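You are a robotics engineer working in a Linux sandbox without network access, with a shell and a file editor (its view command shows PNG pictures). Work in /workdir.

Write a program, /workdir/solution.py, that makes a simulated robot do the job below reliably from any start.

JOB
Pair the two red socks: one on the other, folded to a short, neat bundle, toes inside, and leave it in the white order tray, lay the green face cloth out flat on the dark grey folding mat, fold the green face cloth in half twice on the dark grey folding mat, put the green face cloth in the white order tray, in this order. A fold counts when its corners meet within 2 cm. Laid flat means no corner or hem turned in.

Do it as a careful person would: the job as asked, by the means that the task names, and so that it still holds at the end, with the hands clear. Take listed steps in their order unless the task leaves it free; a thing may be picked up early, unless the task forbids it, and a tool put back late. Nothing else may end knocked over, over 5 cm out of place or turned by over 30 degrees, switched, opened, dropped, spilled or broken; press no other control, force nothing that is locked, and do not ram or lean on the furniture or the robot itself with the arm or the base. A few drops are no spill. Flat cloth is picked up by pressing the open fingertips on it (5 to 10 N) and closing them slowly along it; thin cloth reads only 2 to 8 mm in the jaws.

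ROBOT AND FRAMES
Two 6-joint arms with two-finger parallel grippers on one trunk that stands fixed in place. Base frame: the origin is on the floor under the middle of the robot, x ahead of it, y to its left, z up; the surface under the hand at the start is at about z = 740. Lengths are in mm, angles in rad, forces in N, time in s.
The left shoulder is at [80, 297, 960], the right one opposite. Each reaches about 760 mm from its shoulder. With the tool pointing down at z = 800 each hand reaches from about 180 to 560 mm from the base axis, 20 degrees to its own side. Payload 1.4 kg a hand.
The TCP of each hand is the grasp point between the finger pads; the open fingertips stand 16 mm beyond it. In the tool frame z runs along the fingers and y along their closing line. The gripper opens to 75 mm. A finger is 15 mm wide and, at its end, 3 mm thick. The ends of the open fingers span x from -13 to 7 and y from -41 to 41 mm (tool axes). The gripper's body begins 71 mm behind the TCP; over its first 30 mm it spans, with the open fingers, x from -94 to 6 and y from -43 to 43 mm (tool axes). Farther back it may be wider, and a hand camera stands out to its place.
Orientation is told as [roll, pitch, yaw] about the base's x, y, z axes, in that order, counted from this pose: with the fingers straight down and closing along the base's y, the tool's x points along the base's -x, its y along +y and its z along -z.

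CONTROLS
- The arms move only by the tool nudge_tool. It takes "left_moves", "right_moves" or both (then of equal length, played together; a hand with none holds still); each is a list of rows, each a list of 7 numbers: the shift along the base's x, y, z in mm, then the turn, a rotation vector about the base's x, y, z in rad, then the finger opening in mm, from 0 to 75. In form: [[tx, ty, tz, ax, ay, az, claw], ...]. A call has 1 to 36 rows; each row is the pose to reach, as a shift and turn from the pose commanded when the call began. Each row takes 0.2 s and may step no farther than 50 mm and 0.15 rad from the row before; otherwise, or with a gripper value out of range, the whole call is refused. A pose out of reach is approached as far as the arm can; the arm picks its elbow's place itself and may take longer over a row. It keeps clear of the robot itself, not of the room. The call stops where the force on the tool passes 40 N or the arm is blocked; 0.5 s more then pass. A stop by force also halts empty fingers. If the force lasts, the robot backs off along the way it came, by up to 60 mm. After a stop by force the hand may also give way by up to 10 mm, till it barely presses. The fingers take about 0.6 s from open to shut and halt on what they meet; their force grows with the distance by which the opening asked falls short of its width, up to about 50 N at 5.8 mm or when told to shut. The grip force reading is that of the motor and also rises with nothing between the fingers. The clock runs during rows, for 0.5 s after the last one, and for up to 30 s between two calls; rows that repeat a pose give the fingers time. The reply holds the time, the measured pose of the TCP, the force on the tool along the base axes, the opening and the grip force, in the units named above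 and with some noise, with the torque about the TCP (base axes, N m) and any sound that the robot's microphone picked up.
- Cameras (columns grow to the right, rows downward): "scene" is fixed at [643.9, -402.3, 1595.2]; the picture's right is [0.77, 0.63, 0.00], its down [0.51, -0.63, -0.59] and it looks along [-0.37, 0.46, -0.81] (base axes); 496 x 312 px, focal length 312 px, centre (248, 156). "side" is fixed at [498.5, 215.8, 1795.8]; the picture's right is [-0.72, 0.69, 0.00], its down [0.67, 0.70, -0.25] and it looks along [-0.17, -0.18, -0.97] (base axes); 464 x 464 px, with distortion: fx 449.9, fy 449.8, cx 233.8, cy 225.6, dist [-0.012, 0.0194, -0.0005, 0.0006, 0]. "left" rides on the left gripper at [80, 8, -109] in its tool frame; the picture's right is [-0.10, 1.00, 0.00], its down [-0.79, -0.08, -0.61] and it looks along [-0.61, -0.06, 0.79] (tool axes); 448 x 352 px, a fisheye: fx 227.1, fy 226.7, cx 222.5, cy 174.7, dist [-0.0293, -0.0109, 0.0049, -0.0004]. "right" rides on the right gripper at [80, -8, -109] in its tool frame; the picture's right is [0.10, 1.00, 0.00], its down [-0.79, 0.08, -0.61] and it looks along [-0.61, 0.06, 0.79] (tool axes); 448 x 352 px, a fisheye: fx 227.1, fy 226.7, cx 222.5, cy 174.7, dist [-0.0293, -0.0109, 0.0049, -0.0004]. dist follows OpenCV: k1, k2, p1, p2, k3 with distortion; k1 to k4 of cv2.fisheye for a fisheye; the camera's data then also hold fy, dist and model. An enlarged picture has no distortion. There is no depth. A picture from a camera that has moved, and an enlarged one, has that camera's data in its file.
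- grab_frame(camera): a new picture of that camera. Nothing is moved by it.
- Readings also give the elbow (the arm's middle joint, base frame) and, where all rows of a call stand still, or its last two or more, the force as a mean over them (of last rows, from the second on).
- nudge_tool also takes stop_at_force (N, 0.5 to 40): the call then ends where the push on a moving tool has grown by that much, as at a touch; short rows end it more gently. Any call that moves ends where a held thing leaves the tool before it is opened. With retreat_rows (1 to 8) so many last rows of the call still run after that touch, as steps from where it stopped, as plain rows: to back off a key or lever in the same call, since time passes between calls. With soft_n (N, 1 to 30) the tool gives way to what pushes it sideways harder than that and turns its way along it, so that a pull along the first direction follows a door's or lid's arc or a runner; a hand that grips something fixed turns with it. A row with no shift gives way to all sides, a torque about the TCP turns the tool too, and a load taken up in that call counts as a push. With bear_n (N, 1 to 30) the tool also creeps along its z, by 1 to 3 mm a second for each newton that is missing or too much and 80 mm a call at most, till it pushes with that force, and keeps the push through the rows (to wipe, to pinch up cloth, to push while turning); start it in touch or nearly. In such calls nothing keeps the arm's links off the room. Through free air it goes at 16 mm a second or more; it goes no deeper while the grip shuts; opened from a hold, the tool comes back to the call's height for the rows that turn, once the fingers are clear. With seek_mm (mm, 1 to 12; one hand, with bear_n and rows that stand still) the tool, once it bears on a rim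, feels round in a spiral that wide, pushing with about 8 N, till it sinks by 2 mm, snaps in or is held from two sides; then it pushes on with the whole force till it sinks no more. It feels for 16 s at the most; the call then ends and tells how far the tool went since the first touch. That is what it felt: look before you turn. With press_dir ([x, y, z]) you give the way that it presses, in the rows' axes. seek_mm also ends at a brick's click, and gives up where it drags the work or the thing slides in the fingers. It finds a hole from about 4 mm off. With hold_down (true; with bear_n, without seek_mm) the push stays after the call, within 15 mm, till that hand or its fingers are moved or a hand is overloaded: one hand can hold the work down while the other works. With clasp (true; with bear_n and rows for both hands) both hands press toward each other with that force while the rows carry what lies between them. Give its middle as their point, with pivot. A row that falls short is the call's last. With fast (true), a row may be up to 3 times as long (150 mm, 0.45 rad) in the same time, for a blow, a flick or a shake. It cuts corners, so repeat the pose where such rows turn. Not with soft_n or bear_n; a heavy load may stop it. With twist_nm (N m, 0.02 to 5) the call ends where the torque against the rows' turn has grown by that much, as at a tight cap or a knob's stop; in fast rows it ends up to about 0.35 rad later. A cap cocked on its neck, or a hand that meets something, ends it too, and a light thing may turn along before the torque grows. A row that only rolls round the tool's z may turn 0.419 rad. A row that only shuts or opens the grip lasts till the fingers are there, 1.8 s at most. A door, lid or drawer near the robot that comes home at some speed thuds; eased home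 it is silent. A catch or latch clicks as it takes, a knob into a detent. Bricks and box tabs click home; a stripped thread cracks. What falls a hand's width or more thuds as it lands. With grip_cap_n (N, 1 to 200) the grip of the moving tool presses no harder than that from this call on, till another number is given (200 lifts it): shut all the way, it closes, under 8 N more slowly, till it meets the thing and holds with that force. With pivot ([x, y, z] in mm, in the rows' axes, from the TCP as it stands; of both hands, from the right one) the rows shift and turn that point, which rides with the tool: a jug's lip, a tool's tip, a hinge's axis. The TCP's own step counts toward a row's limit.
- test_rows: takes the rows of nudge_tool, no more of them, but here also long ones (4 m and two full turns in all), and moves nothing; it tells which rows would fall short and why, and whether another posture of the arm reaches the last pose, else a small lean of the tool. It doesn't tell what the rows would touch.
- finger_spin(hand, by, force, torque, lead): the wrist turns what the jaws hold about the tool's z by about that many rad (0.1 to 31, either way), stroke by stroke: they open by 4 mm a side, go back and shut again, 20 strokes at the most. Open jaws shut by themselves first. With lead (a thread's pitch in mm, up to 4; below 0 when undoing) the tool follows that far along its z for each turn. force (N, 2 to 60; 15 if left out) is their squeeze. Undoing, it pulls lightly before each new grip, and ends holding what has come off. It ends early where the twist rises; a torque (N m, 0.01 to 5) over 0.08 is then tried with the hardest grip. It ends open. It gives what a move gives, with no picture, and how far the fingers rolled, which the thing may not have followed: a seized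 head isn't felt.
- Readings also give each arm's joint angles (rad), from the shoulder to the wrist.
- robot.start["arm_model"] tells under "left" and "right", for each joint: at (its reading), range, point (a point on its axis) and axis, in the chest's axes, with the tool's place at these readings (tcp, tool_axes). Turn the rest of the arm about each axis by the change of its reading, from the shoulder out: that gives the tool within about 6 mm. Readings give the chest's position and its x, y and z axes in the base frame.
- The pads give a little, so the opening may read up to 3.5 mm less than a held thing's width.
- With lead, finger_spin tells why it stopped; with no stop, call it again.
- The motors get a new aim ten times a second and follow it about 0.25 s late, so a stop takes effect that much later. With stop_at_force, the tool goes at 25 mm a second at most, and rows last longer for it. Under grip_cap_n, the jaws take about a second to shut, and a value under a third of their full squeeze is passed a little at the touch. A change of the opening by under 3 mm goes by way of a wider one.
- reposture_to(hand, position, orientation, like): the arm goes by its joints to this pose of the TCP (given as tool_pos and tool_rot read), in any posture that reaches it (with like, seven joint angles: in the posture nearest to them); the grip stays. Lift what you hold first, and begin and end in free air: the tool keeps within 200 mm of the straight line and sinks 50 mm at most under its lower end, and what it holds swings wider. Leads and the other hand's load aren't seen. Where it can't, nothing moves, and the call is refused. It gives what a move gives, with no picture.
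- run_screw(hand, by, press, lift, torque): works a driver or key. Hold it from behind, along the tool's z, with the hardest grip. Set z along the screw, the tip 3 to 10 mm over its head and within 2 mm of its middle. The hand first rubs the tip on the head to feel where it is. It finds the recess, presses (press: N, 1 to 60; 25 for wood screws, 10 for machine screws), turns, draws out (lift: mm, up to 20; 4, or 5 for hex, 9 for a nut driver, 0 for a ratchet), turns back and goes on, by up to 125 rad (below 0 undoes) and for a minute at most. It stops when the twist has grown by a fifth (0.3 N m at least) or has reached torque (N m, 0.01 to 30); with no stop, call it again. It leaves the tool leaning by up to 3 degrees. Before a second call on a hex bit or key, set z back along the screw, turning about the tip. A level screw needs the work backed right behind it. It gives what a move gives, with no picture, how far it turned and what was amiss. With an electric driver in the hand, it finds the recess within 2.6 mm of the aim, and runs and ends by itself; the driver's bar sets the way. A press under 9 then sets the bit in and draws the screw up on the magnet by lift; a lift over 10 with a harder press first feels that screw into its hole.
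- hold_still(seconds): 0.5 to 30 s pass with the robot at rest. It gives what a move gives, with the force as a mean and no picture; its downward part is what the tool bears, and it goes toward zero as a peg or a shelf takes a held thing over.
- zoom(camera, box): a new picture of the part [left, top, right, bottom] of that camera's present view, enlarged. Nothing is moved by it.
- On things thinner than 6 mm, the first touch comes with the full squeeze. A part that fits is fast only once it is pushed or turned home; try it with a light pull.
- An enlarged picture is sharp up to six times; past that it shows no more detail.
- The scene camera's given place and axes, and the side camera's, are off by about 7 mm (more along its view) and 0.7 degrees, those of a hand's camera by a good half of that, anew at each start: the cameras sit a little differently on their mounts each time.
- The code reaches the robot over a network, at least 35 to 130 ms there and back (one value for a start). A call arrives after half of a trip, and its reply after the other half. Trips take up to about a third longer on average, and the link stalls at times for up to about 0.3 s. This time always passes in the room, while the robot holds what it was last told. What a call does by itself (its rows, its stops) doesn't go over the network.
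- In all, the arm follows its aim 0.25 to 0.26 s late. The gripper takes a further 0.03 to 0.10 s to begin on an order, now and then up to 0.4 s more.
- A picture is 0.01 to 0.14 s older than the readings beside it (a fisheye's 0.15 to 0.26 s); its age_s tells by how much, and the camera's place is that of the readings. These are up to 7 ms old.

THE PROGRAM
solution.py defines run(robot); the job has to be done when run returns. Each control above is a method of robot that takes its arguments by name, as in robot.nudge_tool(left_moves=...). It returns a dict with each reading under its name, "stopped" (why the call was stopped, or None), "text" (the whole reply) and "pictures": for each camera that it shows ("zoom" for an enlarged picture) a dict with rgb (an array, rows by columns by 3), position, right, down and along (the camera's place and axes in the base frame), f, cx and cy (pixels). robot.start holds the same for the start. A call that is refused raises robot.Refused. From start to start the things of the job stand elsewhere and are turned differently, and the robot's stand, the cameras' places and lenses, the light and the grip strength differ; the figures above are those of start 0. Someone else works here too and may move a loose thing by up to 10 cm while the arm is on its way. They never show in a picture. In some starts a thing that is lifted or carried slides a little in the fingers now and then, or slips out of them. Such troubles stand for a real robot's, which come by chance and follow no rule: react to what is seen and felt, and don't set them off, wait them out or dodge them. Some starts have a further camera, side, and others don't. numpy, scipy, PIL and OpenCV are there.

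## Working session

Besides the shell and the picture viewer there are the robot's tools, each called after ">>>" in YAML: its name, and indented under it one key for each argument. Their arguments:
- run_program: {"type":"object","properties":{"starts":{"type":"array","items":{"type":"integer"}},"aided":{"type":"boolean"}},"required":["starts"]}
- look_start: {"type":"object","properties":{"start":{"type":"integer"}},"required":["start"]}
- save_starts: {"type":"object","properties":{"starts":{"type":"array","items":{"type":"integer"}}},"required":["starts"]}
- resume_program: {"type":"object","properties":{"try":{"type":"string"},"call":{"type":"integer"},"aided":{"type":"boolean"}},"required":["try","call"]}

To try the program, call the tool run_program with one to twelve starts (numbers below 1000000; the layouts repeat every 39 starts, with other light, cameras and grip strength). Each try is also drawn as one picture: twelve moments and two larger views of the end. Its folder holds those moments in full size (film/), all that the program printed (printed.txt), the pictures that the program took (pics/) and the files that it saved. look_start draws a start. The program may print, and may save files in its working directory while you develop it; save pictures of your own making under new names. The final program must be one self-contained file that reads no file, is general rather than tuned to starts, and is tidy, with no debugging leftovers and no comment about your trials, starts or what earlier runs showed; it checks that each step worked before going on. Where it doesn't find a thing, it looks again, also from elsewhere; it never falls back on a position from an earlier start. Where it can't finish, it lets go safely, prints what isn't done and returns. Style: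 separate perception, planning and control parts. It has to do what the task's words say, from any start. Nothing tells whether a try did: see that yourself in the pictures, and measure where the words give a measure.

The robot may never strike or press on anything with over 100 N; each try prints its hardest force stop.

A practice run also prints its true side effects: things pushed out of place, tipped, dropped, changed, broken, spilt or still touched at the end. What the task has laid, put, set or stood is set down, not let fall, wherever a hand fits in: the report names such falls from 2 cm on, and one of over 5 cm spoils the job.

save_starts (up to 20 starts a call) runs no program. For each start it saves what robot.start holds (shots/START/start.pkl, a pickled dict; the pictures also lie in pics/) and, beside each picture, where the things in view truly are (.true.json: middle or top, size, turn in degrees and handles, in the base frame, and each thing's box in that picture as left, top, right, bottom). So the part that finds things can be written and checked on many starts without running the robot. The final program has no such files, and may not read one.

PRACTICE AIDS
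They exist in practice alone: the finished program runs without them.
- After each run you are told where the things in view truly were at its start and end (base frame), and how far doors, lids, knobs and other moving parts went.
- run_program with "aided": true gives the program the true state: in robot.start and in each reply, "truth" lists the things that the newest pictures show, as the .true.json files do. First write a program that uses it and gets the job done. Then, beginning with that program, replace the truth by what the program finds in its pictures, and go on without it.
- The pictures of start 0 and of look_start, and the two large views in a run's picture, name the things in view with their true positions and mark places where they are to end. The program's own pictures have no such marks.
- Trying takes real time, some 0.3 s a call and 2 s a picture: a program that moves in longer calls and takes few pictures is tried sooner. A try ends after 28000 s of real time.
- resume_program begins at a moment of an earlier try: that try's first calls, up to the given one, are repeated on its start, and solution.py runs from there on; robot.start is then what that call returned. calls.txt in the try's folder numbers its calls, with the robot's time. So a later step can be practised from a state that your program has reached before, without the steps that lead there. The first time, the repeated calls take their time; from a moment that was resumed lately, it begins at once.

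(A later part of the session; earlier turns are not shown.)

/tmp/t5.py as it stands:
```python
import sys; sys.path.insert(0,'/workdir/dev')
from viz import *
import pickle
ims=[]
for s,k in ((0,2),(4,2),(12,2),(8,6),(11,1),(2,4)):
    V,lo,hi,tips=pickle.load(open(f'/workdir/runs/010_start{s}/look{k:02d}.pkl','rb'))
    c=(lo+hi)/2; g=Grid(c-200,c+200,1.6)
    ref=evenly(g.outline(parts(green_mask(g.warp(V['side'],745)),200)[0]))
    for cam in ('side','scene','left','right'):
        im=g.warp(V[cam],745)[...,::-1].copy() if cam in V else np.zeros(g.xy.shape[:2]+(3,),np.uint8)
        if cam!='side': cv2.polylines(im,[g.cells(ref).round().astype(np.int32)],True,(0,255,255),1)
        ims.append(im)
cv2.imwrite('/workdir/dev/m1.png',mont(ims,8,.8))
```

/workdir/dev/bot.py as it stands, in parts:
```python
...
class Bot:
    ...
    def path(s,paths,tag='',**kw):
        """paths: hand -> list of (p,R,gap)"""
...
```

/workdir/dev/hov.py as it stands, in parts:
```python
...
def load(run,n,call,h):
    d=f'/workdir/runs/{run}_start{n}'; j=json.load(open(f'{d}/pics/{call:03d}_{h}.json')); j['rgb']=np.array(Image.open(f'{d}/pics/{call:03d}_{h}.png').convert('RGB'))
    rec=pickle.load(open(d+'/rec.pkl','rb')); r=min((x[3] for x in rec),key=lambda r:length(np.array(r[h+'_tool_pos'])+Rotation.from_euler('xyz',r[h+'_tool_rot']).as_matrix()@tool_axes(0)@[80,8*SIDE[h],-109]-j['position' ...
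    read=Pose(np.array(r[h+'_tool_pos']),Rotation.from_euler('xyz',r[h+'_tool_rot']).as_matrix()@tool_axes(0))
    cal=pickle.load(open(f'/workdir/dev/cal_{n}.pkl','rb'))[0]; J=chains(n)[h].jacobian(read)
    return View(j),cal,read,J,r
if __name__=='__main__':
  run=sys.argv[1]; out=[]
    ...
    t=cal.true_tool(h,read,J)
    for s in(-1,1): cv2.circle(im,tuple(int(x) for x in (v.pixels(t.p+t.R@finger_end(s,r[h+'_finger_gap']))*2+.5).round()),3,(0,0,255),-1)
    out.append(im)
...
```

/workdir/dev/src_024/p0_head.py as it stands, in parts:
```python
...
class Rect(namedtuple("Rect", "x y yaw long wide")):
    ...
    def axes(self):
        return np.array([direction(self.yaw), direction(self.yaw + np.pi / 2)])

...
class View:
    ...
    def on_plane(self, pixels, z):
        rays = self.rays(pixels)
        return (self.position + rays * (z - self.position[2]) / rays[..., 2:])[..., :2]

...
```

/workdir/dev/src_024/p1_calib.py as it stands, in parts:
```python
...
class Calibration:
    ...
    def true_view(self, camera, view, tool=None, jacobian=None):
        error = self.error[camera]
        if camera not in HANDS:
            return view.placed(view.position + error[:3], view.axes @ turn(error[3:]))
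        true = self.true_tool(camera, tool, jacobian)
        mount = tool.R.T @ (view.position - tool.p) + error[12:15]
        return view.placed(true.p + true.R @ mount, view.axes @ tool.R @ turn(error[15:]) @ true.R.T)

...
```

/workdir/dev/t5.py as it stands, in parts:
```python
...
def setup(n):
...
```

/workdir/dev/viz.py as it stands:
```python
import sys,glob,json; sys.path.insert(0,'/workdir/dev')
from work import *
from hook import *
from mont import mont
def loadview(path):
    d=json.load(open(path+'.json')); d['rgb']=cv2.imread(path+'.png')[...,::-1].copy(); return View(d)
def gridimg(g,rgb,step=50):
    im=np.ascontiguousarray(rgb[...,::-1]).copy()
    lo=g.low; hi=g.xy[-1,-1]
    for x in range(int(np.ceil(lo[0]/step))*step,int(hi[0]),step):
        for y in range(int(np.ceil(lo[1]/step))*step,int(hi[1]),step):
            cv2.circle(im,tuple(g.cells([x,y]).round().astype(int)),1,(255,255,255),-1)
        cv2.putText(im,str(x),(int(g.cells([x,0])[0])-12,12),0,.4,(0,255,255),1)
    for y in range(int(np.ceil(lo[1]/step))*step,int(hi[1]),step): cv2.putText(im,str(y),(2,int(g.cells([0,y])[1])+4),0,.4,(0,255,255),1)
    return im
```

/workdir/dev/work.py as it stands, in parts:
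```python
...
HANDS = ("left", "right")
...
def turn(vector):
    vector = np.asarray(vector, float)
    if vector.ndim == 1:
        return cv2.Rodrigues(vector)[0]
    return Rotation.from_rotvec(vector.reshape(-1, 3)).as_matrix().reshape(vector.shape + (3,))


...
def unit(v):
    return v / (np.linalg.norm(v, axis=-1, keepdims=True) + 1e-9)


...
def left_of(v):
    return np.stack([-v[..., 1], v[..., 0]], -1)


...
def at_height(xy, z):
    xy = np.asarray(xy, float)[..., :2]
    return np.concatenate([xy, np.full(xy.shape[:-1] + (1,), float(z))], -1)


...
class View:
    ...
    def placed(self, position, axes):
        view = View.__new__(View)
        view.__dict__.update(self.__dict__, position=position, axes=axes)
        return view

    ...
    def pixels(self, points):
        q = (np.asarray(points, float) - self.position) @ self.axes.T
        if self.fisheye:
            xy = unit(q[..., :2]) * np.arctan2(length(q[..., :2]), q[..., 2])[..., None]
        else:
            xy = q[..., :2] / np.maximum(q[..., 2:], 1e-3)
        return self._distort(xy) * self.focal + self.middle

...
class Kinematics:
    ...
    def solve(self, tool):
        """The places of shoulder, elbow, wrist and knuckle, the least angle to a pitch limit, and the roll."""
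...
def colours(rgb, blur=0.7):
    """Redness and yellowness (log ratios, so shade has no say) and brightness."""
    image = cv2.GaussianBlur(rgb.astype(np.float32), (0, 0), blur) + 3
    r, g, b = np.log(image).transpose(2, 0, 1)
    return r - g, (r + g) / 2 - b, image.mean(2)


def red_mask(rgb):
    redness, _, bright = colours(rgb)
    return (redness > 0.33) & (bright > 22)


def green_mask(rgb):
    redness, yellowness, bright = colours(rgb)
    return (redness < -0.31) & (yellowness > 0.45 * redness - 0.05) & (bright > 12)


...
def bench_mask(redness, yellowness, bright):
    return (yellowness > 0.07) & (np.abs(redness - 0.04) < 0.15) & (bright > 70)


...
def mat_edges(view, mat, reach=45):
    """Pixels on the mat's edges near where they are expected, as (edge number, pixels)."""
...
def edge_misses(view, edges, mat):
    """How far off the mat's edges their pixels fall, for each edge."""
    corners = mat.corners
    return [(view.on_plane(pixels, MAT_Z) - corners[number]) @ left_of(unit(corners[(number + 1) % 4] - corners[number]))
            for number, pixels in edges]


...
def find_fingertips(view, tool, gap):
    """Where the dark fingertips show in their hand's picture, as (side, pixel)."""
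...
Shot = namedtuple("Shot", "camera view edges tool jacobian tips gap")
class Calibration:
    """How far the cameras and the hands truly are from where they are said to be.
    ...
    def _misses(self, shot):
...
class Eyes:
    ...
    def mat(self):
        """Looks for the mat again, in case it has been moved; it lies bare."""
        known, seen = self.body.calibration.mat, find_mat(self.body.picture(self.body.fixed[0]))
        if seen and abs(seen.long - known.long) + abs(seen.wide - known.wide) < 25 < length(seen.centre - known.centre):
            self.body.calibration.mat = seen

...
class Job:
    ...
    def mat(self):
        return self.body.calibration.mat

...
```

View /workdir/dev/m1.png

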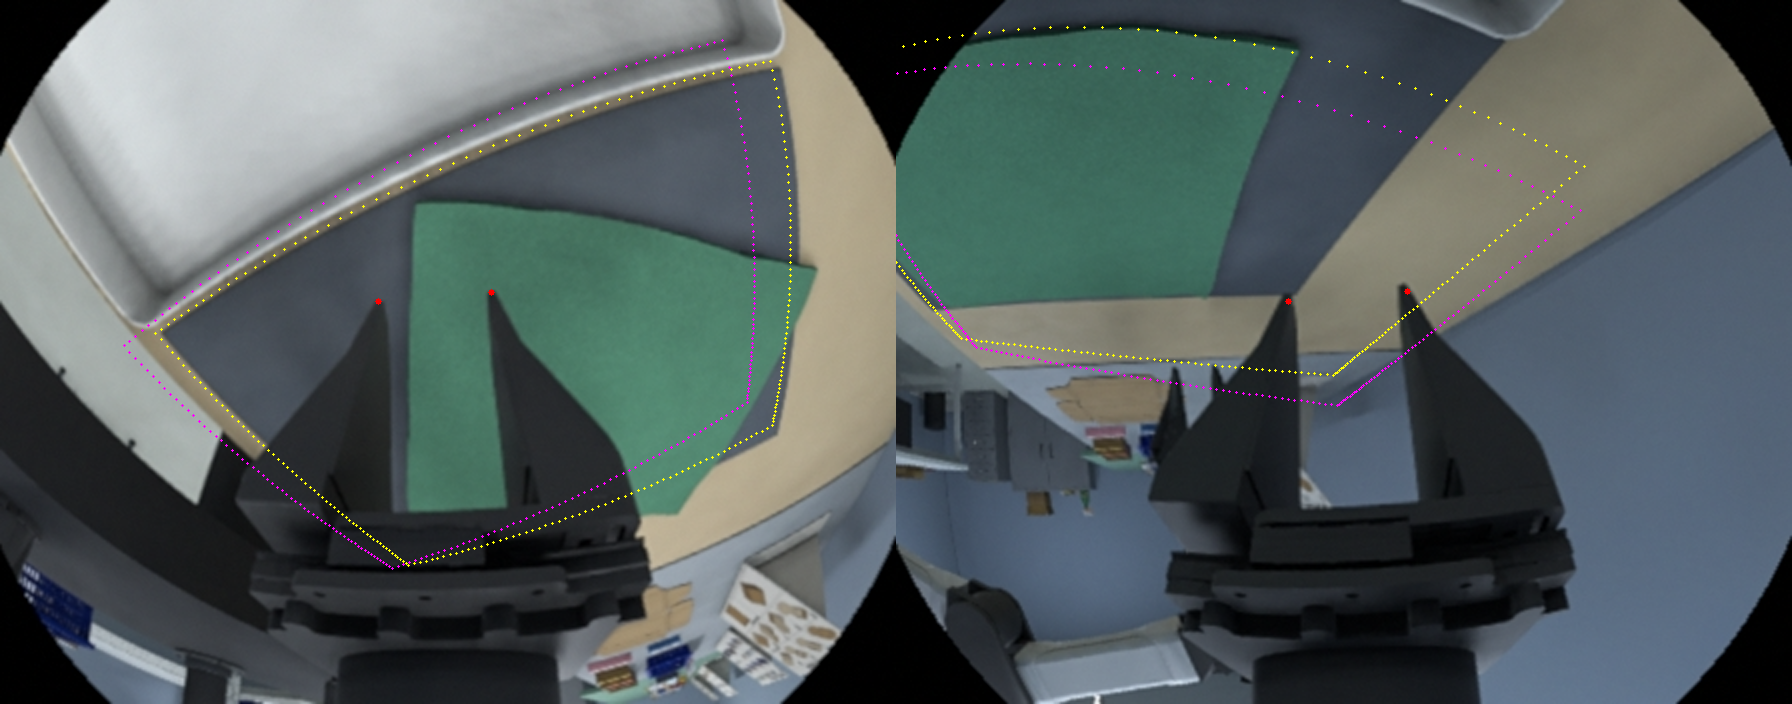

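```bash
cd /workdir; python - <<'E'
import json,glob,numpy as np
np.set_printoptions(precision=2,suppress=True)
for n in (170,185):
    for f in sorted(glob.glob(f'/workdir/runs/024_start{n}/pics/*_left.json'))[-14:]:
        j=json.load(open(f)); print(n,f.split('/')[-1],np.array(j['position']),np.array(j['along']),j.get('age_s'))
E
sed -n '325,334p' runs/024_start185/calls.txt; grep -A8 "== DO f1" runs/024_start185/log.txt | tail -22 | cut -c1-150
```

```text
170 158_left.json [397.9 347.9 951.4] [-0.13 -0.6  -0.79] 0.179
170 184_left.json [ 298.   168.1 1222.1] [ 0.31  0.31 -0.9 ] 0.17
170 189_left.json [558.5 345.5 929.3] [ 0.01 -0.77 -0.64] 0.175
170 198_left.json [ 301.3  168.4 1221.6] [ 0.31  0.31 -0.9 ] 0.199
170 203_left.json [563.  346.7 931.5] [ 0.02 -0.77 -0.64] 0.193
170 216_left.json [ 302.5  166.  1215.5] [ 0.34  0.31 -0.89] 0.178
170 221_left.json [556.9 346.6 921.8] [-0.01 -0.77 -0.64] 0.173
170 230_left.json [ 301.8  165.4 1213.9] [ 0.34  0.31 -0.89] 0.192
170 235_left.json [562.7 346.  933.5] [ 0.02 -0.77 -0.64] 0.196
170 255_left.json [ 329.4  115.7 1017.1] [ 0.57 -0.15 -0.8 ] 0.176
170 260_left.json [267.5 -58.5 936.1] [ 0.76 -0.02 -0.65] 0.199
170 277_left.json [ 337.7  185.6 1025.1] [ 0.54 -0.1  -0.83] 0.182
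170 281_left.json [247.6 112.  954.6] [ 0.35  0.46 -0.81] 0.167
170 302_left.json [ 331.3  421.9 1029.7] [ 0.11 -0.43 -0.89] 0.178
185 064_left.json [275.2 -73.7 920. ] [ 0.54 -0.61 -0.57] 0.185
185 113_left.json [313.6 -41.  918.9] [ 0.7  -0.46 -0.55] 0.158
185 137_left.json [ 554.4  228.5 1013.2] [ 0.01  0.41 -0.91] 0.177
185 164_left.json [430.1 159.  931.8] [ 0.33 -0.69 -0.65] 0.18
185 173_left.json [430.6 158.3 932.1] [ 0.33 -0.69 -0.64] 0.186
185 203_left.json [518.  186.  877.9] [ 0.35 -0.81 -0.46] 0.154
185 217_left.json [518.4 187.9 878.4] [ 0.35 -0.82 -0.46] 0.173
185 240_left.json [536.9 181.8 869.1] [ 0.31 -0.85 -0.42] 0.158
185 254_left.json [538.5 183.3 881.1] [ 0.32 -0.85 -0.41] 0.168
185 277_left.json [363.  162.2 942.7] [-0.1  -0.67 -0.74] 0.177
185 306_left.json [514.4 180.1 884.3] [ 0.36 -0.82 -0.45] 0.185
185 319_left.json [516.4 182.5 881.3] [ 0.35 -0.82 -0.45] 0.164
185 342_left.json [535.6 185.1 868.7] [ 0.31 -0.85 -0.42] 0.185
185 355_left.json [537.6 183.5 879.2] [ 0.32 -0.86 -0.41] 0.178
325 498.8 s nudge_tool
326 500.0 s nudge_tool
327 502.0 s nudge_tool
328 503.2 s nudge_tool
329 504.5 s nudge_tool
330 505.3 s nudge_tool
331 509.5 s nudge_tool
332 510.9 s nudge_tool
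333 512.5 s nudge_tool
334 516.5 s nudge_tool
#291 [444|1104] nudge  L2 [572.6  50.2 742.5] Fz=10.4 g=33.3/1 R2 [ 576.1 -207.1  738.4] Fz=7.3 g=33.5/0
#292 [446|1108] nudge {'grip_cap_n': 200} L7 [564.9  40.  743.2] Fz=10.8 g=0.1/4 R7 [ 568.6 -202.6  739.1] Fz=7.3 g=2.5/40
--
== DO f1 2.4 l[576.9  41. ]y-65l32>[346.5  46.8]y-70 r[ 579.2 -201.2]y75l28>[ 350.1 -198.8]y75 edges l[600.9  40.5]>[322.5  47.3] r[ 603.2 -201.7]>[ 3
#308 [474|1136] nudge  L17 [584.6  52.6 800.7] Fz=-1.3 g=32.8/0 R17 [ 592.7 -207.9  814.1] Fz=-0.5 g=32.6/0
drift [-19.3  11.1] 0.181
drift [3.7 0.7] 0.005
SETBACK the fabric is not where it was
#311 [476|1138] nudge  L1 [588.6  50.9 810.9] Fz=0.3 g=39.8/0 R1 [ 593.9 -208.   815.7] Fz=0.9 g=40.1/0
#312 [480|1140] nudge  L16 [258.3 497.2 939.7] Fz=-3.3 g=39.8/0 R16 [ 262.8 -500.8  935.8] Fz=1.0 g=40.1/0
== LOOK 18 call 315 274 275 278 278 t5 d4 m14 y-1 at [460.4 -78.4] tray [500. 214.]
#317 [486|1147] nudge  R17 [ 400.1 -158.4 1053.9] Fz=-2.7 g=40.1/0
--
== DO f1 2.4 l[576.9  41. ]y-65l32>[346.6  46.7]y-70 r[ 578.8 -201.1]y80l32>[ 349.8 -198.7]y80 edges l[600.9  40.5]>[322.6  47.1] r[ 602.8 -201.5]>[ 3
#321 [496|1156] nudge  L17 [587.7  51.  812.2] Fz=1.0 g=33.8/0 R17 [ 588.3 -207.1  815.6] Fz=-0.9 g=32.9/0
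drift [-19.3  11.1] 0.179
drift [5.2 0.7] 0.008
#324 [498|1158] nudge  L3 [590.5  49.3 778.2] Fz=1.6 g=33.8/0 R3 [ 602.3 -204.6  777.2] Fz=1.5 g=32.9/0
#325 [499|1159] nudge  L2 [594.3  47.4 747.3] Fz=2.4 g=33.8/0 R2 [ 601.7 -204.3  748.3] Fz=2.3 g=32.9/0
close_in l [-1.4  1.4 32.7] > [ 2.5 -0.5  1.9] r [ 2.1 -1.4 31.7] > [ 1.4 -1.1  2.8]
#326 [500|1161] nudge  L3 [595.8  46.1 744.3] Fz=9.4 g=33.8/0 R3 [ 600.7 -203.4  738.5] Fz=8.3 g=32.9/0
#327 [502|1165] nudge {'grip_cap_n': 200} L7 [588.6  36.9 746.3] Fz=10.5 g=0.5/2 R7 [ 590.3 -198.7  739.2] Fz=9.6 g=2.7/60
```

```bash
cd /workdir; cat > /tmp/p.py <<'E'
import sys; sys.path.insert(0,'/workdir/dev')
from hov import *
np.set_printoptions(precision=1,suppress=True,linewidth=200)
raw,cal,read,J,r=load('024',185,355,'left'); v=cal.true_view('left',raw,read,J)
print(read.p,r['left_joint angles'],r['left_tool_rot'],r['clock'])
j=json.load(open('/workdir/runs/024_start185/pics/355_left.json')); print({k:v for k,v in j.items()})
print('mount',read.R.T@(raw.position-read.p),read.R.T@raw.axes[2])
px=np.array([[197,147.5],[200.5,26],[158,147.5],[304.5,21],[21,155]])
print(v.on_plane(px,742)); print(cal.mat.corners)
E
python /tmp/p.py; python dev/hov.py 024 170:189:left 185:203:left && echo ok
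```

```text
[580.7  68.3 821.9] [0.36, 1.239, 0.0, 0.52, 1.044, 1.203, -0.691] [-0.056, -0.49, -1.099] 496.4
{'position': [537.6, 183.5, 879.2], 'right': [0.9365, 0.3508, -0.0083], 'down': [0.1507, -0.3807, 0.9124], 'along': [0.3168, -0.8555, -0.4094], 'f': 227.1, 'cx': 222.5, 'cy': 174.7, 'fy': 226.7, 'dist': [-0.0293, -0.0109, 0.0049, -0.0004], 'model': 'fisheye', 'age_s': 0.178}
mount [  80.9    7.9 -108.7] [-0.6 -0.1  0.8]
[[ 604.3  -80.9]
 [ 557.4   91.5]
 [ 554.9  -93.8]
 [ 619.3  124.2]
 [ 308.2 -166.6]]
[[ 303.5 -232.8]
 [ 690.2 -236.4]
 [ 693.2   89.9]
 [ 306.5   93.5]]
ok
```

View /workdir/dev/m1.png

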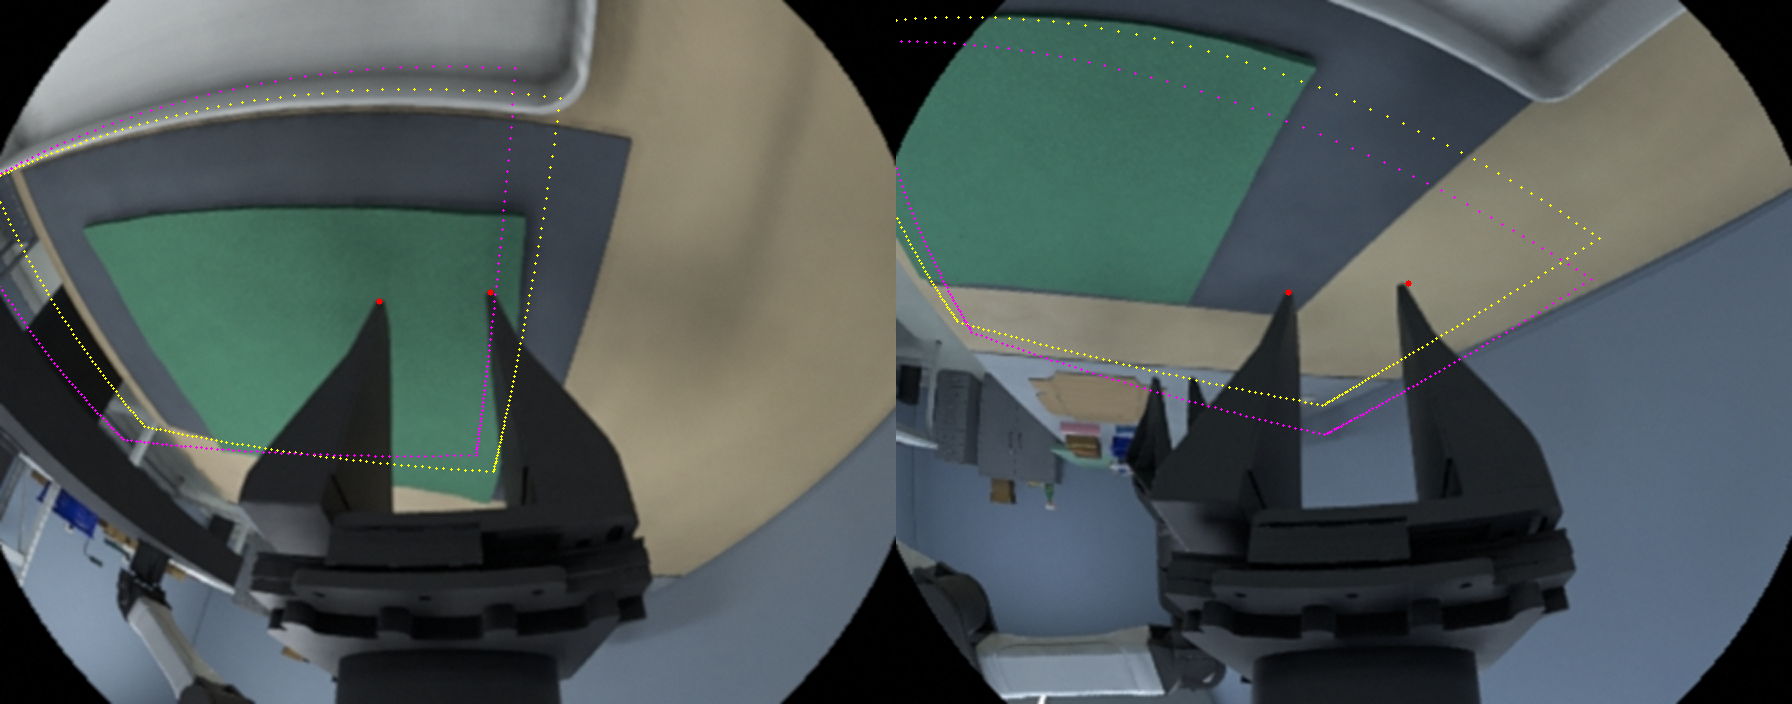

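```bash
cd /workdir; python - <<'E'
import sys; sys.path.insert(0,'/workdir/dev')
from work import *
import pickle,glob,re
np.set_printoptions(precision=1,suppress=True,linewidth=200)
for d in sorted(glob.glob('/workdir/runs/024_start*')):
    n=int(d.split('start')[-1]); cal=pickle.load(open(f'/workdir/dev/cal_{n}.pkl','rb'))[0]; L=open(d+'/log.txt').read().split('\n')
    rec={x[0]:x[3] for x in pickle.load(open(d+'/rec.pkl','rb'))}
    k=next((i for i,l in enumerate(L) if l.startswith('== DO f1')),None); t=''
    if k:
        dr=[l[6:] for l in L[k:k+6] if l.startswith('drift')]; c=int(re.match(r'#(\d+)',L[k+1]).group(1))
        for h,x in zip(HANDS,dr): t+=f"\n    {h[0]} {np.degrees(cal.error[h][:6])} q{np.array(rec[c][h+'_joint angles']).round(2).tolist()} {x}"
    print(n,t)
E
```

```text
170 
    l [-0.1  0.3 -0.1  4.7 -0.1 -0.3] q[0.13, 1.06, 0.0, 0.77, 1.27, 1.36, -1.35] [ 19.3 -16.3] 0.032
    r [ 0.2  0.3 -0.1  0.4 -0.4 -2.2] q[0.39, 1.2, 0.0, 0.57, 1.0, 0.98, -0.81] [-3.7  1.5] 0.007
172 
    l [-0.6  0.4 -0.5 -1.8 -1.  -3.1] q[0.31, 1.15, 0.0, 0.59, 1.22, 1.11, -1.06] [-2.2  0. ] 0.005
    r [-0.   0.3 -0.3 -0.6 -0.9 -2.2] q[0.26, 1.19, 0.0, 0.53, 1.42, 1.3, -1.16] [-3.7  0.7] 0.003
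173 
    l [-0.4  0.1 -0.2  0.1 -0.2 -3.8] q[0.2, 1.16, 0.0, 0.58, 1.14, 1.09, -0.99] [-1.5 -3. ] 0.006
    r [ 0.3  0.3 -0.1  0.4  0.3 -0.6] q[0.23, 1.15, 0.0, 0.6, 1.14, 1.06, -0.96] [-1.5  0.7] 0.006
174 
175 
    l [-0.   0.2 -0.   0.7  0.7 -1.7] q[0.2, 1.19, 0.0, 0.56, 1.18, 1.08, -1.06] [ 0.  -0.7] 0.003
    r [ 0.4  0.3 -0.  -0.3 -0.1  2.3] q[0.23, 1.18, 0.0, 0.59, 1.18, 1.0, -1.1] [ 2.2 -1.5] 0.005
179 
    l [ 0.1  0.4 -0.1  1.9 -0.1 -1.8] q[0.26, 1.13, 0.0, 0.65, 1.23, 1.18, -1.12] [ 4.4 -4.4] 0.005
    r [ 0.5  0.  -0.2 -1.4  0.3  0.2] q[0.28, 1.19, 0.0, 0.5, 1.35, 1.15, -1.14] [-3.  -0.7] 0.004
181 
    l [-0.3  0.2 -0.2 -1.8 -0.6 -1.4] q[0.13, 1.1, 0.0, 0.7, 1.42, 1.42, -1.45] [ 0.7 -4.4] 0.007
    r [ 0.1  0.3 -0.  -0.8  0.1 -1. ] q[0.44, 1.21, 0.0, 0.52, 1.09, 1.04, -0.8] [-2.2  0.7] 0.005
182 
    l [ 0.   0.8 -0.2  2.5  0.6  0.8] q[0.22, 1.12, 0.0, 0.64, 1.36, 1.47, -1.32] [14.8 -8.9] 0.007
    r [ 0.9  0.3 -0.2 -1.1  2.1 -0.7] q[0.36, 1.21, 0.0, 0.54, 1.11, 0.98, -0.88] [-3.   0.7] 0.005
183 
    l [0.1 0.3 0.  1.6 0.9 0.5] q[0.24, 1.04, 0.0, 0.78, 1.34, 1.5, -1.23] [-0.7 -3.7] 0.004
    r [ 0.5  0.3 -0.2 -1.7 -0.3 -1.3] q[0.37, 1.15, 0.0, 0.63, 1.1, 1.0, -0.97] [0.7 1.5] 0.006
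184 
    l [-0.   0.3 -0.3 -1.3  0.5 -2.1] q[0.2, 1.16, 0.0, 0.58, 1.21, 1.15, -0.99] [-1.5 -0.7] 0.011
    r [-0.1  0.5 -0.4 -1.2 -1.   1.8] q[0.26, 1.17, 0.0, 0.6, 1.12, 1.04, -0.97] [-1.5  0. ] 0.006
185 
    l [-0.3 -0.1 -0.4 -4.3  0.6 -1.5] q[0.36, 1.25, 0.0, 0.52, 1.1, 1.22, -0.6] [-19.3   5.9] 0.191
    r [-0.8  0.7 -0.1  2.8 -1.3  2. ] q[0.11, 1.09, 0.0, 0.72, 1.18, 1.14, -1.19] [3.  0.7] 0.003
186 
    l [-0.3  0.1 -0.2 -0.9 -0.7 -1.9] q[0.34, 1.17, 0.0, 0.56, 1.34, 1.21, -1.13] [-3.  -2.2] 0.004
    r [ 0.4 -0.1 -0.7 -1.9  1.3  0. ] q[0.25, 1.17, 0.0, 0.55, 1.42, 1.2, -1.28] [-9.6 -3.7] 0.008
```

```bash
cd /workdir; cat > dev/reg.py <<'E'
"""registers every wide hand picture of a run on the true mat; saves the hand's pose errors"""
import sys; sys.path.insert(0,'/workdir/dev')
from hov import *
from t5 import setup
def register(raw,read,mat,R0=np.eye(3)):
    redness,yellowness,bright=colours(raw.rgb,1.5); bench=bench_mask(redness,yellowness,bright)&(yellowness>.1)
    matlike=(((yellowness<-0.05)&(bright>35)&(bright<125)&(np.abs(redness+.12)<.2))|green_mask(raw.rgb)|red_mask(raw.rgb))
    cls=cv2.GaussianBlur(bench.astype(np.float32)-matlike,(0,0),2); cls[230:,110:340]=0
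    c=mat.corners; rim=np.concatenate([np.linspace(p,q,25) for p,q in zip(c,np.roll(c,-1,0))]); nrm=np.repeat(-left_of(unit(np.roll(c,-1,0)-c)),25,0)
    P=at_height(np.concatenate([rim+nrm*d for d in(8,20,-8,-20)]),742); sg=np.repeat([1,1,-1,-1],100)
    def moved(x): T=turn(x[3:]); return raw.placed(read.p+x[:3]+T@(raw.position-read.p),raw.axes@T.T)
    def score(x):
        uv=moved(x).pixels(P); return (ndimage.map_coordinates(cls,[uv[:,1],uv[:,0]],order=1)*sg).sum()-30*x[3:]@x[3:]-0.002*x[:3]@x[:3]
    best=max((np.r_[0,0,0,a] for a in product(np.arange(-.27,.28,.045),repeat=3)),key=score)
    for step in(1,.5,.25):
        for _ in range(8):
            cand=[best]+[best+s*step*e*np.repeat([10,.03],3) for e in np.eye(6) for s in(-1,1)]; best=max(cand,key=score)
    for reach in(30,15):
        edges=mat_edges(moved(best),mat,reach)
        f=lambda x:np.concatenate([x/np.repeat([25,.15],3)]+[off/np.sqrt(len(off)*.3) for off in edge_misses(moved(x),edges,mat)])
        s=least_squares(f,best,loss='soft_l1',x_scale=np.repeat([10,.03],3)); best=s.x
    sd=np.sqrt(np.diag(np.linalg.inv(s.jac.T@s.jac)))
    return best,sd,edges,np.sqrt(np.mean(np.concatenate(edge_misses(moved(best),edges,mat)+[np.zeros(1)])**2))
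if __name__=='__main__':
  run=sys.argv[1]
  for n in map(int,sys.argv[2].split(',')):
    mat=setup(n%39)[1]; out=[]
    for f in sorted(glob.glob(f'/workdir/runs/{run}_start{n}/pics/*_left.json')+glob.glob(f'/workdir/runs/{run}_start{n}/pics/*_right.json')):
        k,h=f.split('/')[-1][:-5].split('_')
        if k=='000': continue
        raw,cal,read,J,r=load(run,n,int(k),h); x,sd,edges,rms=register(raw,read,mat)
        out.append(dict(k=int(k),h=h,x=x,sd=sd,edges=edges,rms=rms,q=np.array(r[h+'_joint angles']),read=read,J=J,view=raw.placed(raw.position,raw.axes),gap=r[h+'_finger_gap'],tips=find_fingertips(raw,read,r[h+'_finger_gap'])))
        out[-1]['view'].rgb=None
    pickle.dump((mat,out),open(f'/workdir/dev/reg_{run}_{n}.pkl','wb'))
E
(python dev/reg.py 024 170,182,172,173 & python dev/reg.py 024 185,186,179,175; wait) 2>&1 | tail -5; cat > dev/regshow.py <<'E'
import sys; sys.path.insert(0,'/workdir/dev')
from work import *
import pickle
np.set_printoptions(precision=1,suppress=True,linewidth=200,formatter={'float':lambda v:f'{v:5.1f}'})
for a in sys.argv[2:]:
    n,h=a.split(':'); mat,out=pickle.load(open(f'/workdir/dev/reg_{sys.argv[1]}_{n}.pkl','rb')); print(a)
    for o in out:
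        if o['h'][0]==h and len(o['edges'])>=3:
            w=o['x'][3:]; A=o['J'][3:,3:]; j=np.linalg.solve(A,w); rest=o['x'][:3]-o['J'][:3,3:]@j
            print(f"{o['k']:3d} e{len(o['edges'])} {o['rms']:.1f} q"+' '.join(f'{v:5.2f}' for v in np.delete(o['q'],2)),'tcp',o['x'][:3],'j456',np.degrees(j),'rest',rest)
E
python dev/regshow.py 024 170:l 185:l
```

```text
170:l
  7 e4 0.3 q 0.10 -0.01  1.96  1.01  1.52 -0.20 tcp [ -1.8   5.1  -1.5] j456 [  6.8  -0.2  -0.1] rest [ 27.2   1.8  -1.3]
 10 e3 0.2 q 0.15  0.27  2.08  0.78  1.56 -0.63 tcp [  1.8   6.0   1.4] j456 [  6.7  -0.2  -0.2] rest [ 29.6   1.3  -2.3]
 14 e3 0.4 q 0.10  0.31  2.02  0.74  1.61  0.58 tcp [ -2.1   0.5   4.0] j456 [  7.3  -0.2  -0.1] rest [ 28.7  -3.1   1.6]
 17 e3 0.3 q 0.06  0.41  1.90  0.35  1.47 -0.21 tcp [ -3.5   2.8 -10.9] j456 [  6.8  -0.3  -0.1] rest [ 24.0   0.2  -2.2]
 27 e3 0.4 q 0.06  0.32  2.01  0.63  1.48  0.05 tcp [ -2.1   4.7  -2.5] j456 [  6.9  -0.2  -0.1] rest [ 27.2   2.6  -2.6]
 48 e3 0.2 q 0.43  0.92  0.86  1.19  1.57 -0.03 tcp [ -2.4  15.6  -5.3] j456 [  7.0  -0.3   0.1] rest [ 24.4   2.4  -5.6]
 73 e4 0.3 q 0.62  0.60  1.20  1.20  1.79 -1.73 tcp [  8.7  14.9  -5.7] j456 [  7.0  -0.8  -0.2] rest [ 30.1  -3.0  -1.8]
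 78 e3 0.2 q 0.09  0.78  1.26  0.83  1.44  0.09 tcp [ -5.6   4.3  -4.4] j456 [  7.0  -0.5  -0.0] rest [ 23.6   0.4  -1.5]
 97 e3 0.2 q 0.16  0.92  0.96  1.21  1.35  1.45 tcp [ -6.6   5.7  -6.4] j456 [  6.3  -0.5   0.1] rest [ 17.8   0.4  -5.0]
103 e3 0.1 q 0.58  0.99  0.92  1.04  1.75  0.11 tcp [ -0.3  21.4  -5.6] j456 [  7.6  -0.3   0.1] rest [ 25.9   3.0  -5.4]
154 e4 0.3 q-0.01 -0.03  1.59  1.33  1.21  1.03 tcp [ -1.8   3.3  -8.8] j456 [  6.4  -0.3  -0.2] rest [ 21.9   2.7  -4.8]
158 e3 0.2 q 0.22  0.17  2.24  0.56  1.55 -1.69 tcp [ -2.1   5.4  -8.0] j456 [  6.4  -0.9  -0.4] rest [ 23.5  -3.1  -3.4]
184 e4 0.3 q-0.02 -0.20  1.68  1.33  1.22  1.64 tcp [ -0.1   1.2 -12.5] j456 [  6.3  -0.5  -0.4] rest [ 21.7   0.5  -3.8]
189 e3 0.4 q 0.13  1.06  0.77  1.27  1.36 -1.35 tcp [-27.4  13.1 -14.8] j456 [  9.8  -0.5  -0.1] rest [ 14.1   6.3 -14.8]
198 e4 0.3 q-0.02 -0.19  1.67  1.33  1.22  1.65 tcp [ -0.8   0.8 -12.7] j456 [  6.3  -0.5  -0.4] rest [ 20.8  -0.0  -4.1]
216 e4 0.3 q-0.01 -0.14  1.64  1.34  1.23  1.57 tcp [ -0.5   2.0 -11.7] j456 [  6.3  -0.5  -0.4] rest [ 21.7   1.1  -3.9]
221 e3 0.5 q 0.12  1.06  0.78  1.27  1.36 -1.35 tcp [-17.4  10.6  -4.8] j456 [  7.5  -0.7  -0.1] rest [ 14.4   4.6  -5.3]
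230 e4 0.3 q-0.01 -0.15  1.65  1.33  1.23  1.57 tcp [ -0.2   1.8 -11.5] j456 [  6.3  -0.5  -0.3] rest [ 22.0   0.8  -3.7]
235 e3 0.4 q 0.12  1.05  0.75  1.27  1.36 -1.35 tcp [-31.3  13.5 -19.7] j456 [ 10.8  -0.5  -0.1] rest [ 14.5   6.3 -18.7]
255 e3 0.2 q 0.45  0.68  1.21  1.24  1.47  0.42 tcp [  2.9  14.4   1.6] j456 [  6.5  -0.6   0.1] rest [ 26.4   1.1  -2.4]
260 e3 0.4 q 0.86  0.93  0.99  1.13  1.77  0.84 tcp [  7.2  26.8  -2.4] j456 [  6.6  -0.8   0.3] rest [ 23.7   3.5  -3.4]
277 e3 0.2 q 0.29  0.64  1.27  1.29  1.51  0.27 tcp [  1.4  10.7   4.3] j456 [  6.4  -0.3   0.1] rest [ 26.2   2.1  -2.0]
281 e3 0.3 q 0.28 -0.13  2.62  0.34  1.49  1.74 tcp [ -1.3   7.3 -14.0] j456 [  6.5  -0.6  -0.2] rest [ 22.0  -1.2  -4.5]
185:l
  5 e4 0.3 q 0.52  0.62  1.10  1.21  1.60  0.20 tcp [ -4.6 -16.2   5.3] j456 [ -6.5  -0.3  -1.6] rest [-29.0  -2.2   4.5]
  9 e4 0.3 q 0.52  0.88  1.08  1.17  1.58 -0.26 tcp [ -3.8 -13.9  -1.2] j456 [ -6.6  -0.2  -2.0] rest [-27.1   0.6   3.5]
 12 e3 0.3 q 0.48  0.92  1.02  1.15  1.65  0.96 tcp [ -2.1 -13.3   2.9] j456 [ -6.1  -0.5  -1.5] rest [-26.4  -1.5   4.3]
 16 e3 0.4 q 0.41  0.92  1.04  0.68  1.63  0.10 tcp [ -3.9 -11.1  11.6] j456 [ -6.4  -0.3  -1.3] rest [-27.6  -0.9   3.0]
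113 e3 0.3 q 0.93  1.09  0.72  1.05  1.84  0.21 tcp [ -9.8 -13.4   3.2] j456 [ -7.1   0.6  -1.7] rest [-25.4  12.5   1.0]
164 e3 0.2 q 0.49  0.93  1.01  1.06  1.39 -0.44 tcp [ -2.7 -12.2   3.3] j456 [ -6.3   0.0  -1.9] rest [-25.4   1.4   4.0]
173 e3 0.3 q 0.49  0.93  1.01  1.07  1.39 -0.44 tcp [ -2.4 -12.5   3.8] j456 [ -6.1   0.1  -1.8] rest [-24.2   0.7   4.3]
277 e3 0.3 q 0.73  0.50  1.75  0.81  1.51 -0.93 tcp [ -6.1 -17.1   4.9] j456 [ -6.1   0.7  -2.0] rest [-22.6   1.6   6.1]
```

```bash
cd /workdir; cat > dev/regfit.py <<'E'
import sys; sys.path.insert(0,'/workdir/dev')
from work import *
import pickle
np.set_printoptions(precision=1,suppress=True,linewidth=200,formatter={'float':lambda v:f'{v:5.1f}'})
def fit(mat,O,h,spread):
    cal=Calibration([h],mat); shots=[Shot(h,o['view'],o['edges'],o['read'],o['J'],o['tips'],o['gap']) for o in O]
    def f(x):
        cal.error[h]=x*spread; return np.concatenate([x]+[3*m for s in shots for m in cal._misses(s)])
    x=least_squares(f,np.zeros(18),loss='soft_l1').x; x=least_squares(f,x,loss='cauchy',f_scale=.7).x; f(x)
    return cal,shots
if __name__=='__main__':
  for n in sys.argv[2:]:
    mat,out=pickle.load(open(f'/workdir/dev/reg_{sys.argv[1]}_{n}.pkl','rb'))
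    for h in HANDS:
        O=[o for o in out if o['h']==h and o['edges']]
        cal,shots=fit(mat,O,h,np.r_[np.repeat([0.015, 0.08], 3), np.repeat([20.0, 0.01, 4.0, 0.005], 3)]); e=cal.error[h]
        print(n,h[0],'j',np.degrees(e[:6]),'sh',e[6:9],'rot',np.degrees(e[9:12]),'cam',e[12:15])
        bad=''
        for o,s in zip(O,shots):
            m=[x.mean() for x in edge_misses(cal.true_view(h,s.view,s.tool,s.jacobian),s.edges,mat)]
            if np.abs(m).max()>5: bad+=f"\n      {o['k']} q{np.delete(o['q'],2).round(2).tolist()} "+' '.join(f'e{k}:{v:.0f}' for (k,_),v in zip(s.edges,m))
        print('   ',len(O),'shots',bad[:700])
E
(python dev/regfit.py 024 170 182 172 > /tmp/a & python dev/regfit.py 024 185 186 179 >/tmp/b; wait); cat /tmp/a /tmp/b
```

```text
170 l j [  0.1   1.0  -1.1   8.0  -0.6   0.4] sh [ 27.9  -3.7  -5.1] rot [ -0.1  -0.7  -0.0] cam [  3.3   3.7  -2.8]
    28 shots 
      14 q[0.1, 0.31, 2.02, 0.74, 1.61, 0.58] e0:7 e1:1 e2:-2
      17 q[0.06, 0.41, 1.9, 0.35, 1.47, -0.21] e0:6 e1:1 e2:-2
      103 q[0.58, 0.99, 0.92, 1.04, 1.75, 0.11] e0:-3 e1:-7 e2:1
      189 q[0.13, 1.06, 0.77, 1.27, 1.36, -1.35] e1:-35 e2:9 e3:38
      203 q[0.12, 1.06, 0.76, 1.26, 1.36, -1.35] e1:-45 e3:50
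      221 q[0.12, 1.06, 0.78, 1.27, 1.36, -1.35] e1:-18 e2:4 e3:19
      235 q[0.12, 1.05, 0.75, 1.27, 1.36, -1.35] e1:-43 e2:10 e3:46
170 r j [  0.4   0.0   0.5   0.7  -0.4  -2.7] sh [ 10.2   0.2  -2.2] rot [ -0.1   0.0  -0.6] cam [  1.1  -2.8   3.3]
    10 shots 
182 l j [  0.2   0.7  -1.4   5.6   1.0   0.6] sh [ 20.0   1.9 -10.2] rot [  0.2  -0.3  -0.3] cam [  0.9  -0.2  -2.0]
    33 shots 
      102 q[0.65, 0.97, 0.88, 1.24, 1.79, 0.82] e0:2 e1:5 e2:3
      154 q[-0.25, 1.06, 0.77, 1.13, 1.44, -0.57] e1:-12
      215 q[0.52, 1.13, 0.64, 1.16, 2.17, 1.23] e1:-54 e2:-2
      224 q[0.51, 1.15, 0.58, 1.18, 2.17, 1.22] e1:-73 e2:-7
      254 q[0.22, 1.12, 0.64, 1.36, 1.47, -1.32] e1:-29 e2:4
      268 q[0.23, 1.12, 0.62, 1.35, 1.47, -1.31] e1:-37 e2:6
      299 q[0.25, 1.09, 0.71, 1.38, 1.57, -1.19] e1:-16 e2:-1 e3:5
182 r j [  0.6   0.9  -0.0  -1.4   1.2  -0.6] sh [ -0.7  -0.1   5.5] rot [ -0.9  -0.8   0.5] cam [ -0.1   3.0   0.1]
    10 shots 
172 l j [ -0.6   0.6  -0.6  -2.1  -0.8  -3.3] sh [ -9.0   4.2   1.2] rot [  0.3  -0.3  -0.1] cam [  4.7   0.2  -0.7]
    20 shots 
172 r j [ -0.1   0.5  -0.4   0.6  -2.0  -2.4] sh [  4.2  -3.3  -0.5] rot [ -0.4  -1.3   0.0] cam [  3.5  -1.6  -2.2]
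    15 shots 
      157 q[0.5, 1.18, 0.6, 1.17, 2.15, 1.14] e0:-0 e1:-7
185 l j [ -8.8  -0.9  26.6 -40.3  -0.7  10.7] sh [ 44.2  67.0 138.4] rot [ -0.5  17.4  20.7] cam [ -9.2  -5.5  -9.0]
    17 shots 
      5 q[0.52, 0.62, 1.1, 1.21, 1.6, 0.2] e0:-17 e1:-0 e2:-1 e3:14
      9 q[0.52, 0.88, 1.08, 1.17, 1.58, -0.26] e0:-61 e1:2 e2:-3 e3:1
      12 q[0.48, 0.92, 1.02, 1.15, 1.65, 0.96] e0:-27 e1:2 e2:-1
      16 q[0.41, 0.92, 1.04, 0.68, 1.63, 0.1] e0:-35 e1:-36 e2:-0
      64 q[1.06, 1.16, 0.59, 1.11, 1.77, 0.13] e0:-7 e3:5
      113 q[0.93, 1.09, 0.72, 1.05, 1.84, 0.21] e0:-19 e2:1 e3:-0
      164 q[0.49, 0.93, 1.01, 1.06, 1.39, -0.44] e1:-31 e2:4 e3:-0
      173 q[0.49, 0.93, 1.01, 1.07, 1.39, -0.44] e1:-31 e2:3 e3:0
      203 q[0.35, 1.23, 0.56, 1.08, 1.22, -0.61] e1:14
      254 q[0.36, 1.26, 0.48, 1.08, 1.21, -0.69] e1:-5
      277 q[0.74, 0.5, 1.75, 0.82, 1.52, -0.93] e1:0 e2:-27 e3:
185 r j [ -0.1   1.4  -2.0   5.8  -1.7   3.1] sh [ 16.8  -6.9  -2.3] rot [ -0.1  -1.3   0.2] cam [ -0.1  -4.2   2.6]
    31 shots 
      165 q[0.4, 1.1, 0.73, 1.04, 2.15, 1.03] e0:-1 e1:-16
186 l j [  0.3   0.7  -0.4  -0.1   0.6  -3.1] sh [  2.7   3.5  -0.3] rot [  0.6  -1.5  -1.7] cam [  2.8  -2.8  -5.6]
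    15 shots 
186 r j [  0.5   0.0   0.6  -3.0   0.2   0.2] sh [ -5.8  -2.8   2.9] rot [ -0.2  -0.9   0.1] cam [  2.8  -6.1  -1.0]
    16 shots 
      230 q[0.25, 1.17, 0.55, 1.42, 1.2, -1.28] e0:-3 e1:7 e3:-7
179 l j [ -0.0   0.4  -0.3   3.1   0.0  -2.8] sh [ 14.2   2.2  -3.6] rot [  0.6  -0.7  -0.9] cam [  3.2  -2.2  -0.9]
    20 shots 
      182 q[0.26, 1.13, 0.65, 1.23, 1.18, -1.12] e1:-6 e3:2
179 r j [ -0.3   0.2   0.7  -2.1  -0.8  -3.5] sh [ -5.2   3.2   4.7] rot [ -1.2  -1.6   1.4] cam [ -1.4   2.9  -0.5]
    7 shots 
```

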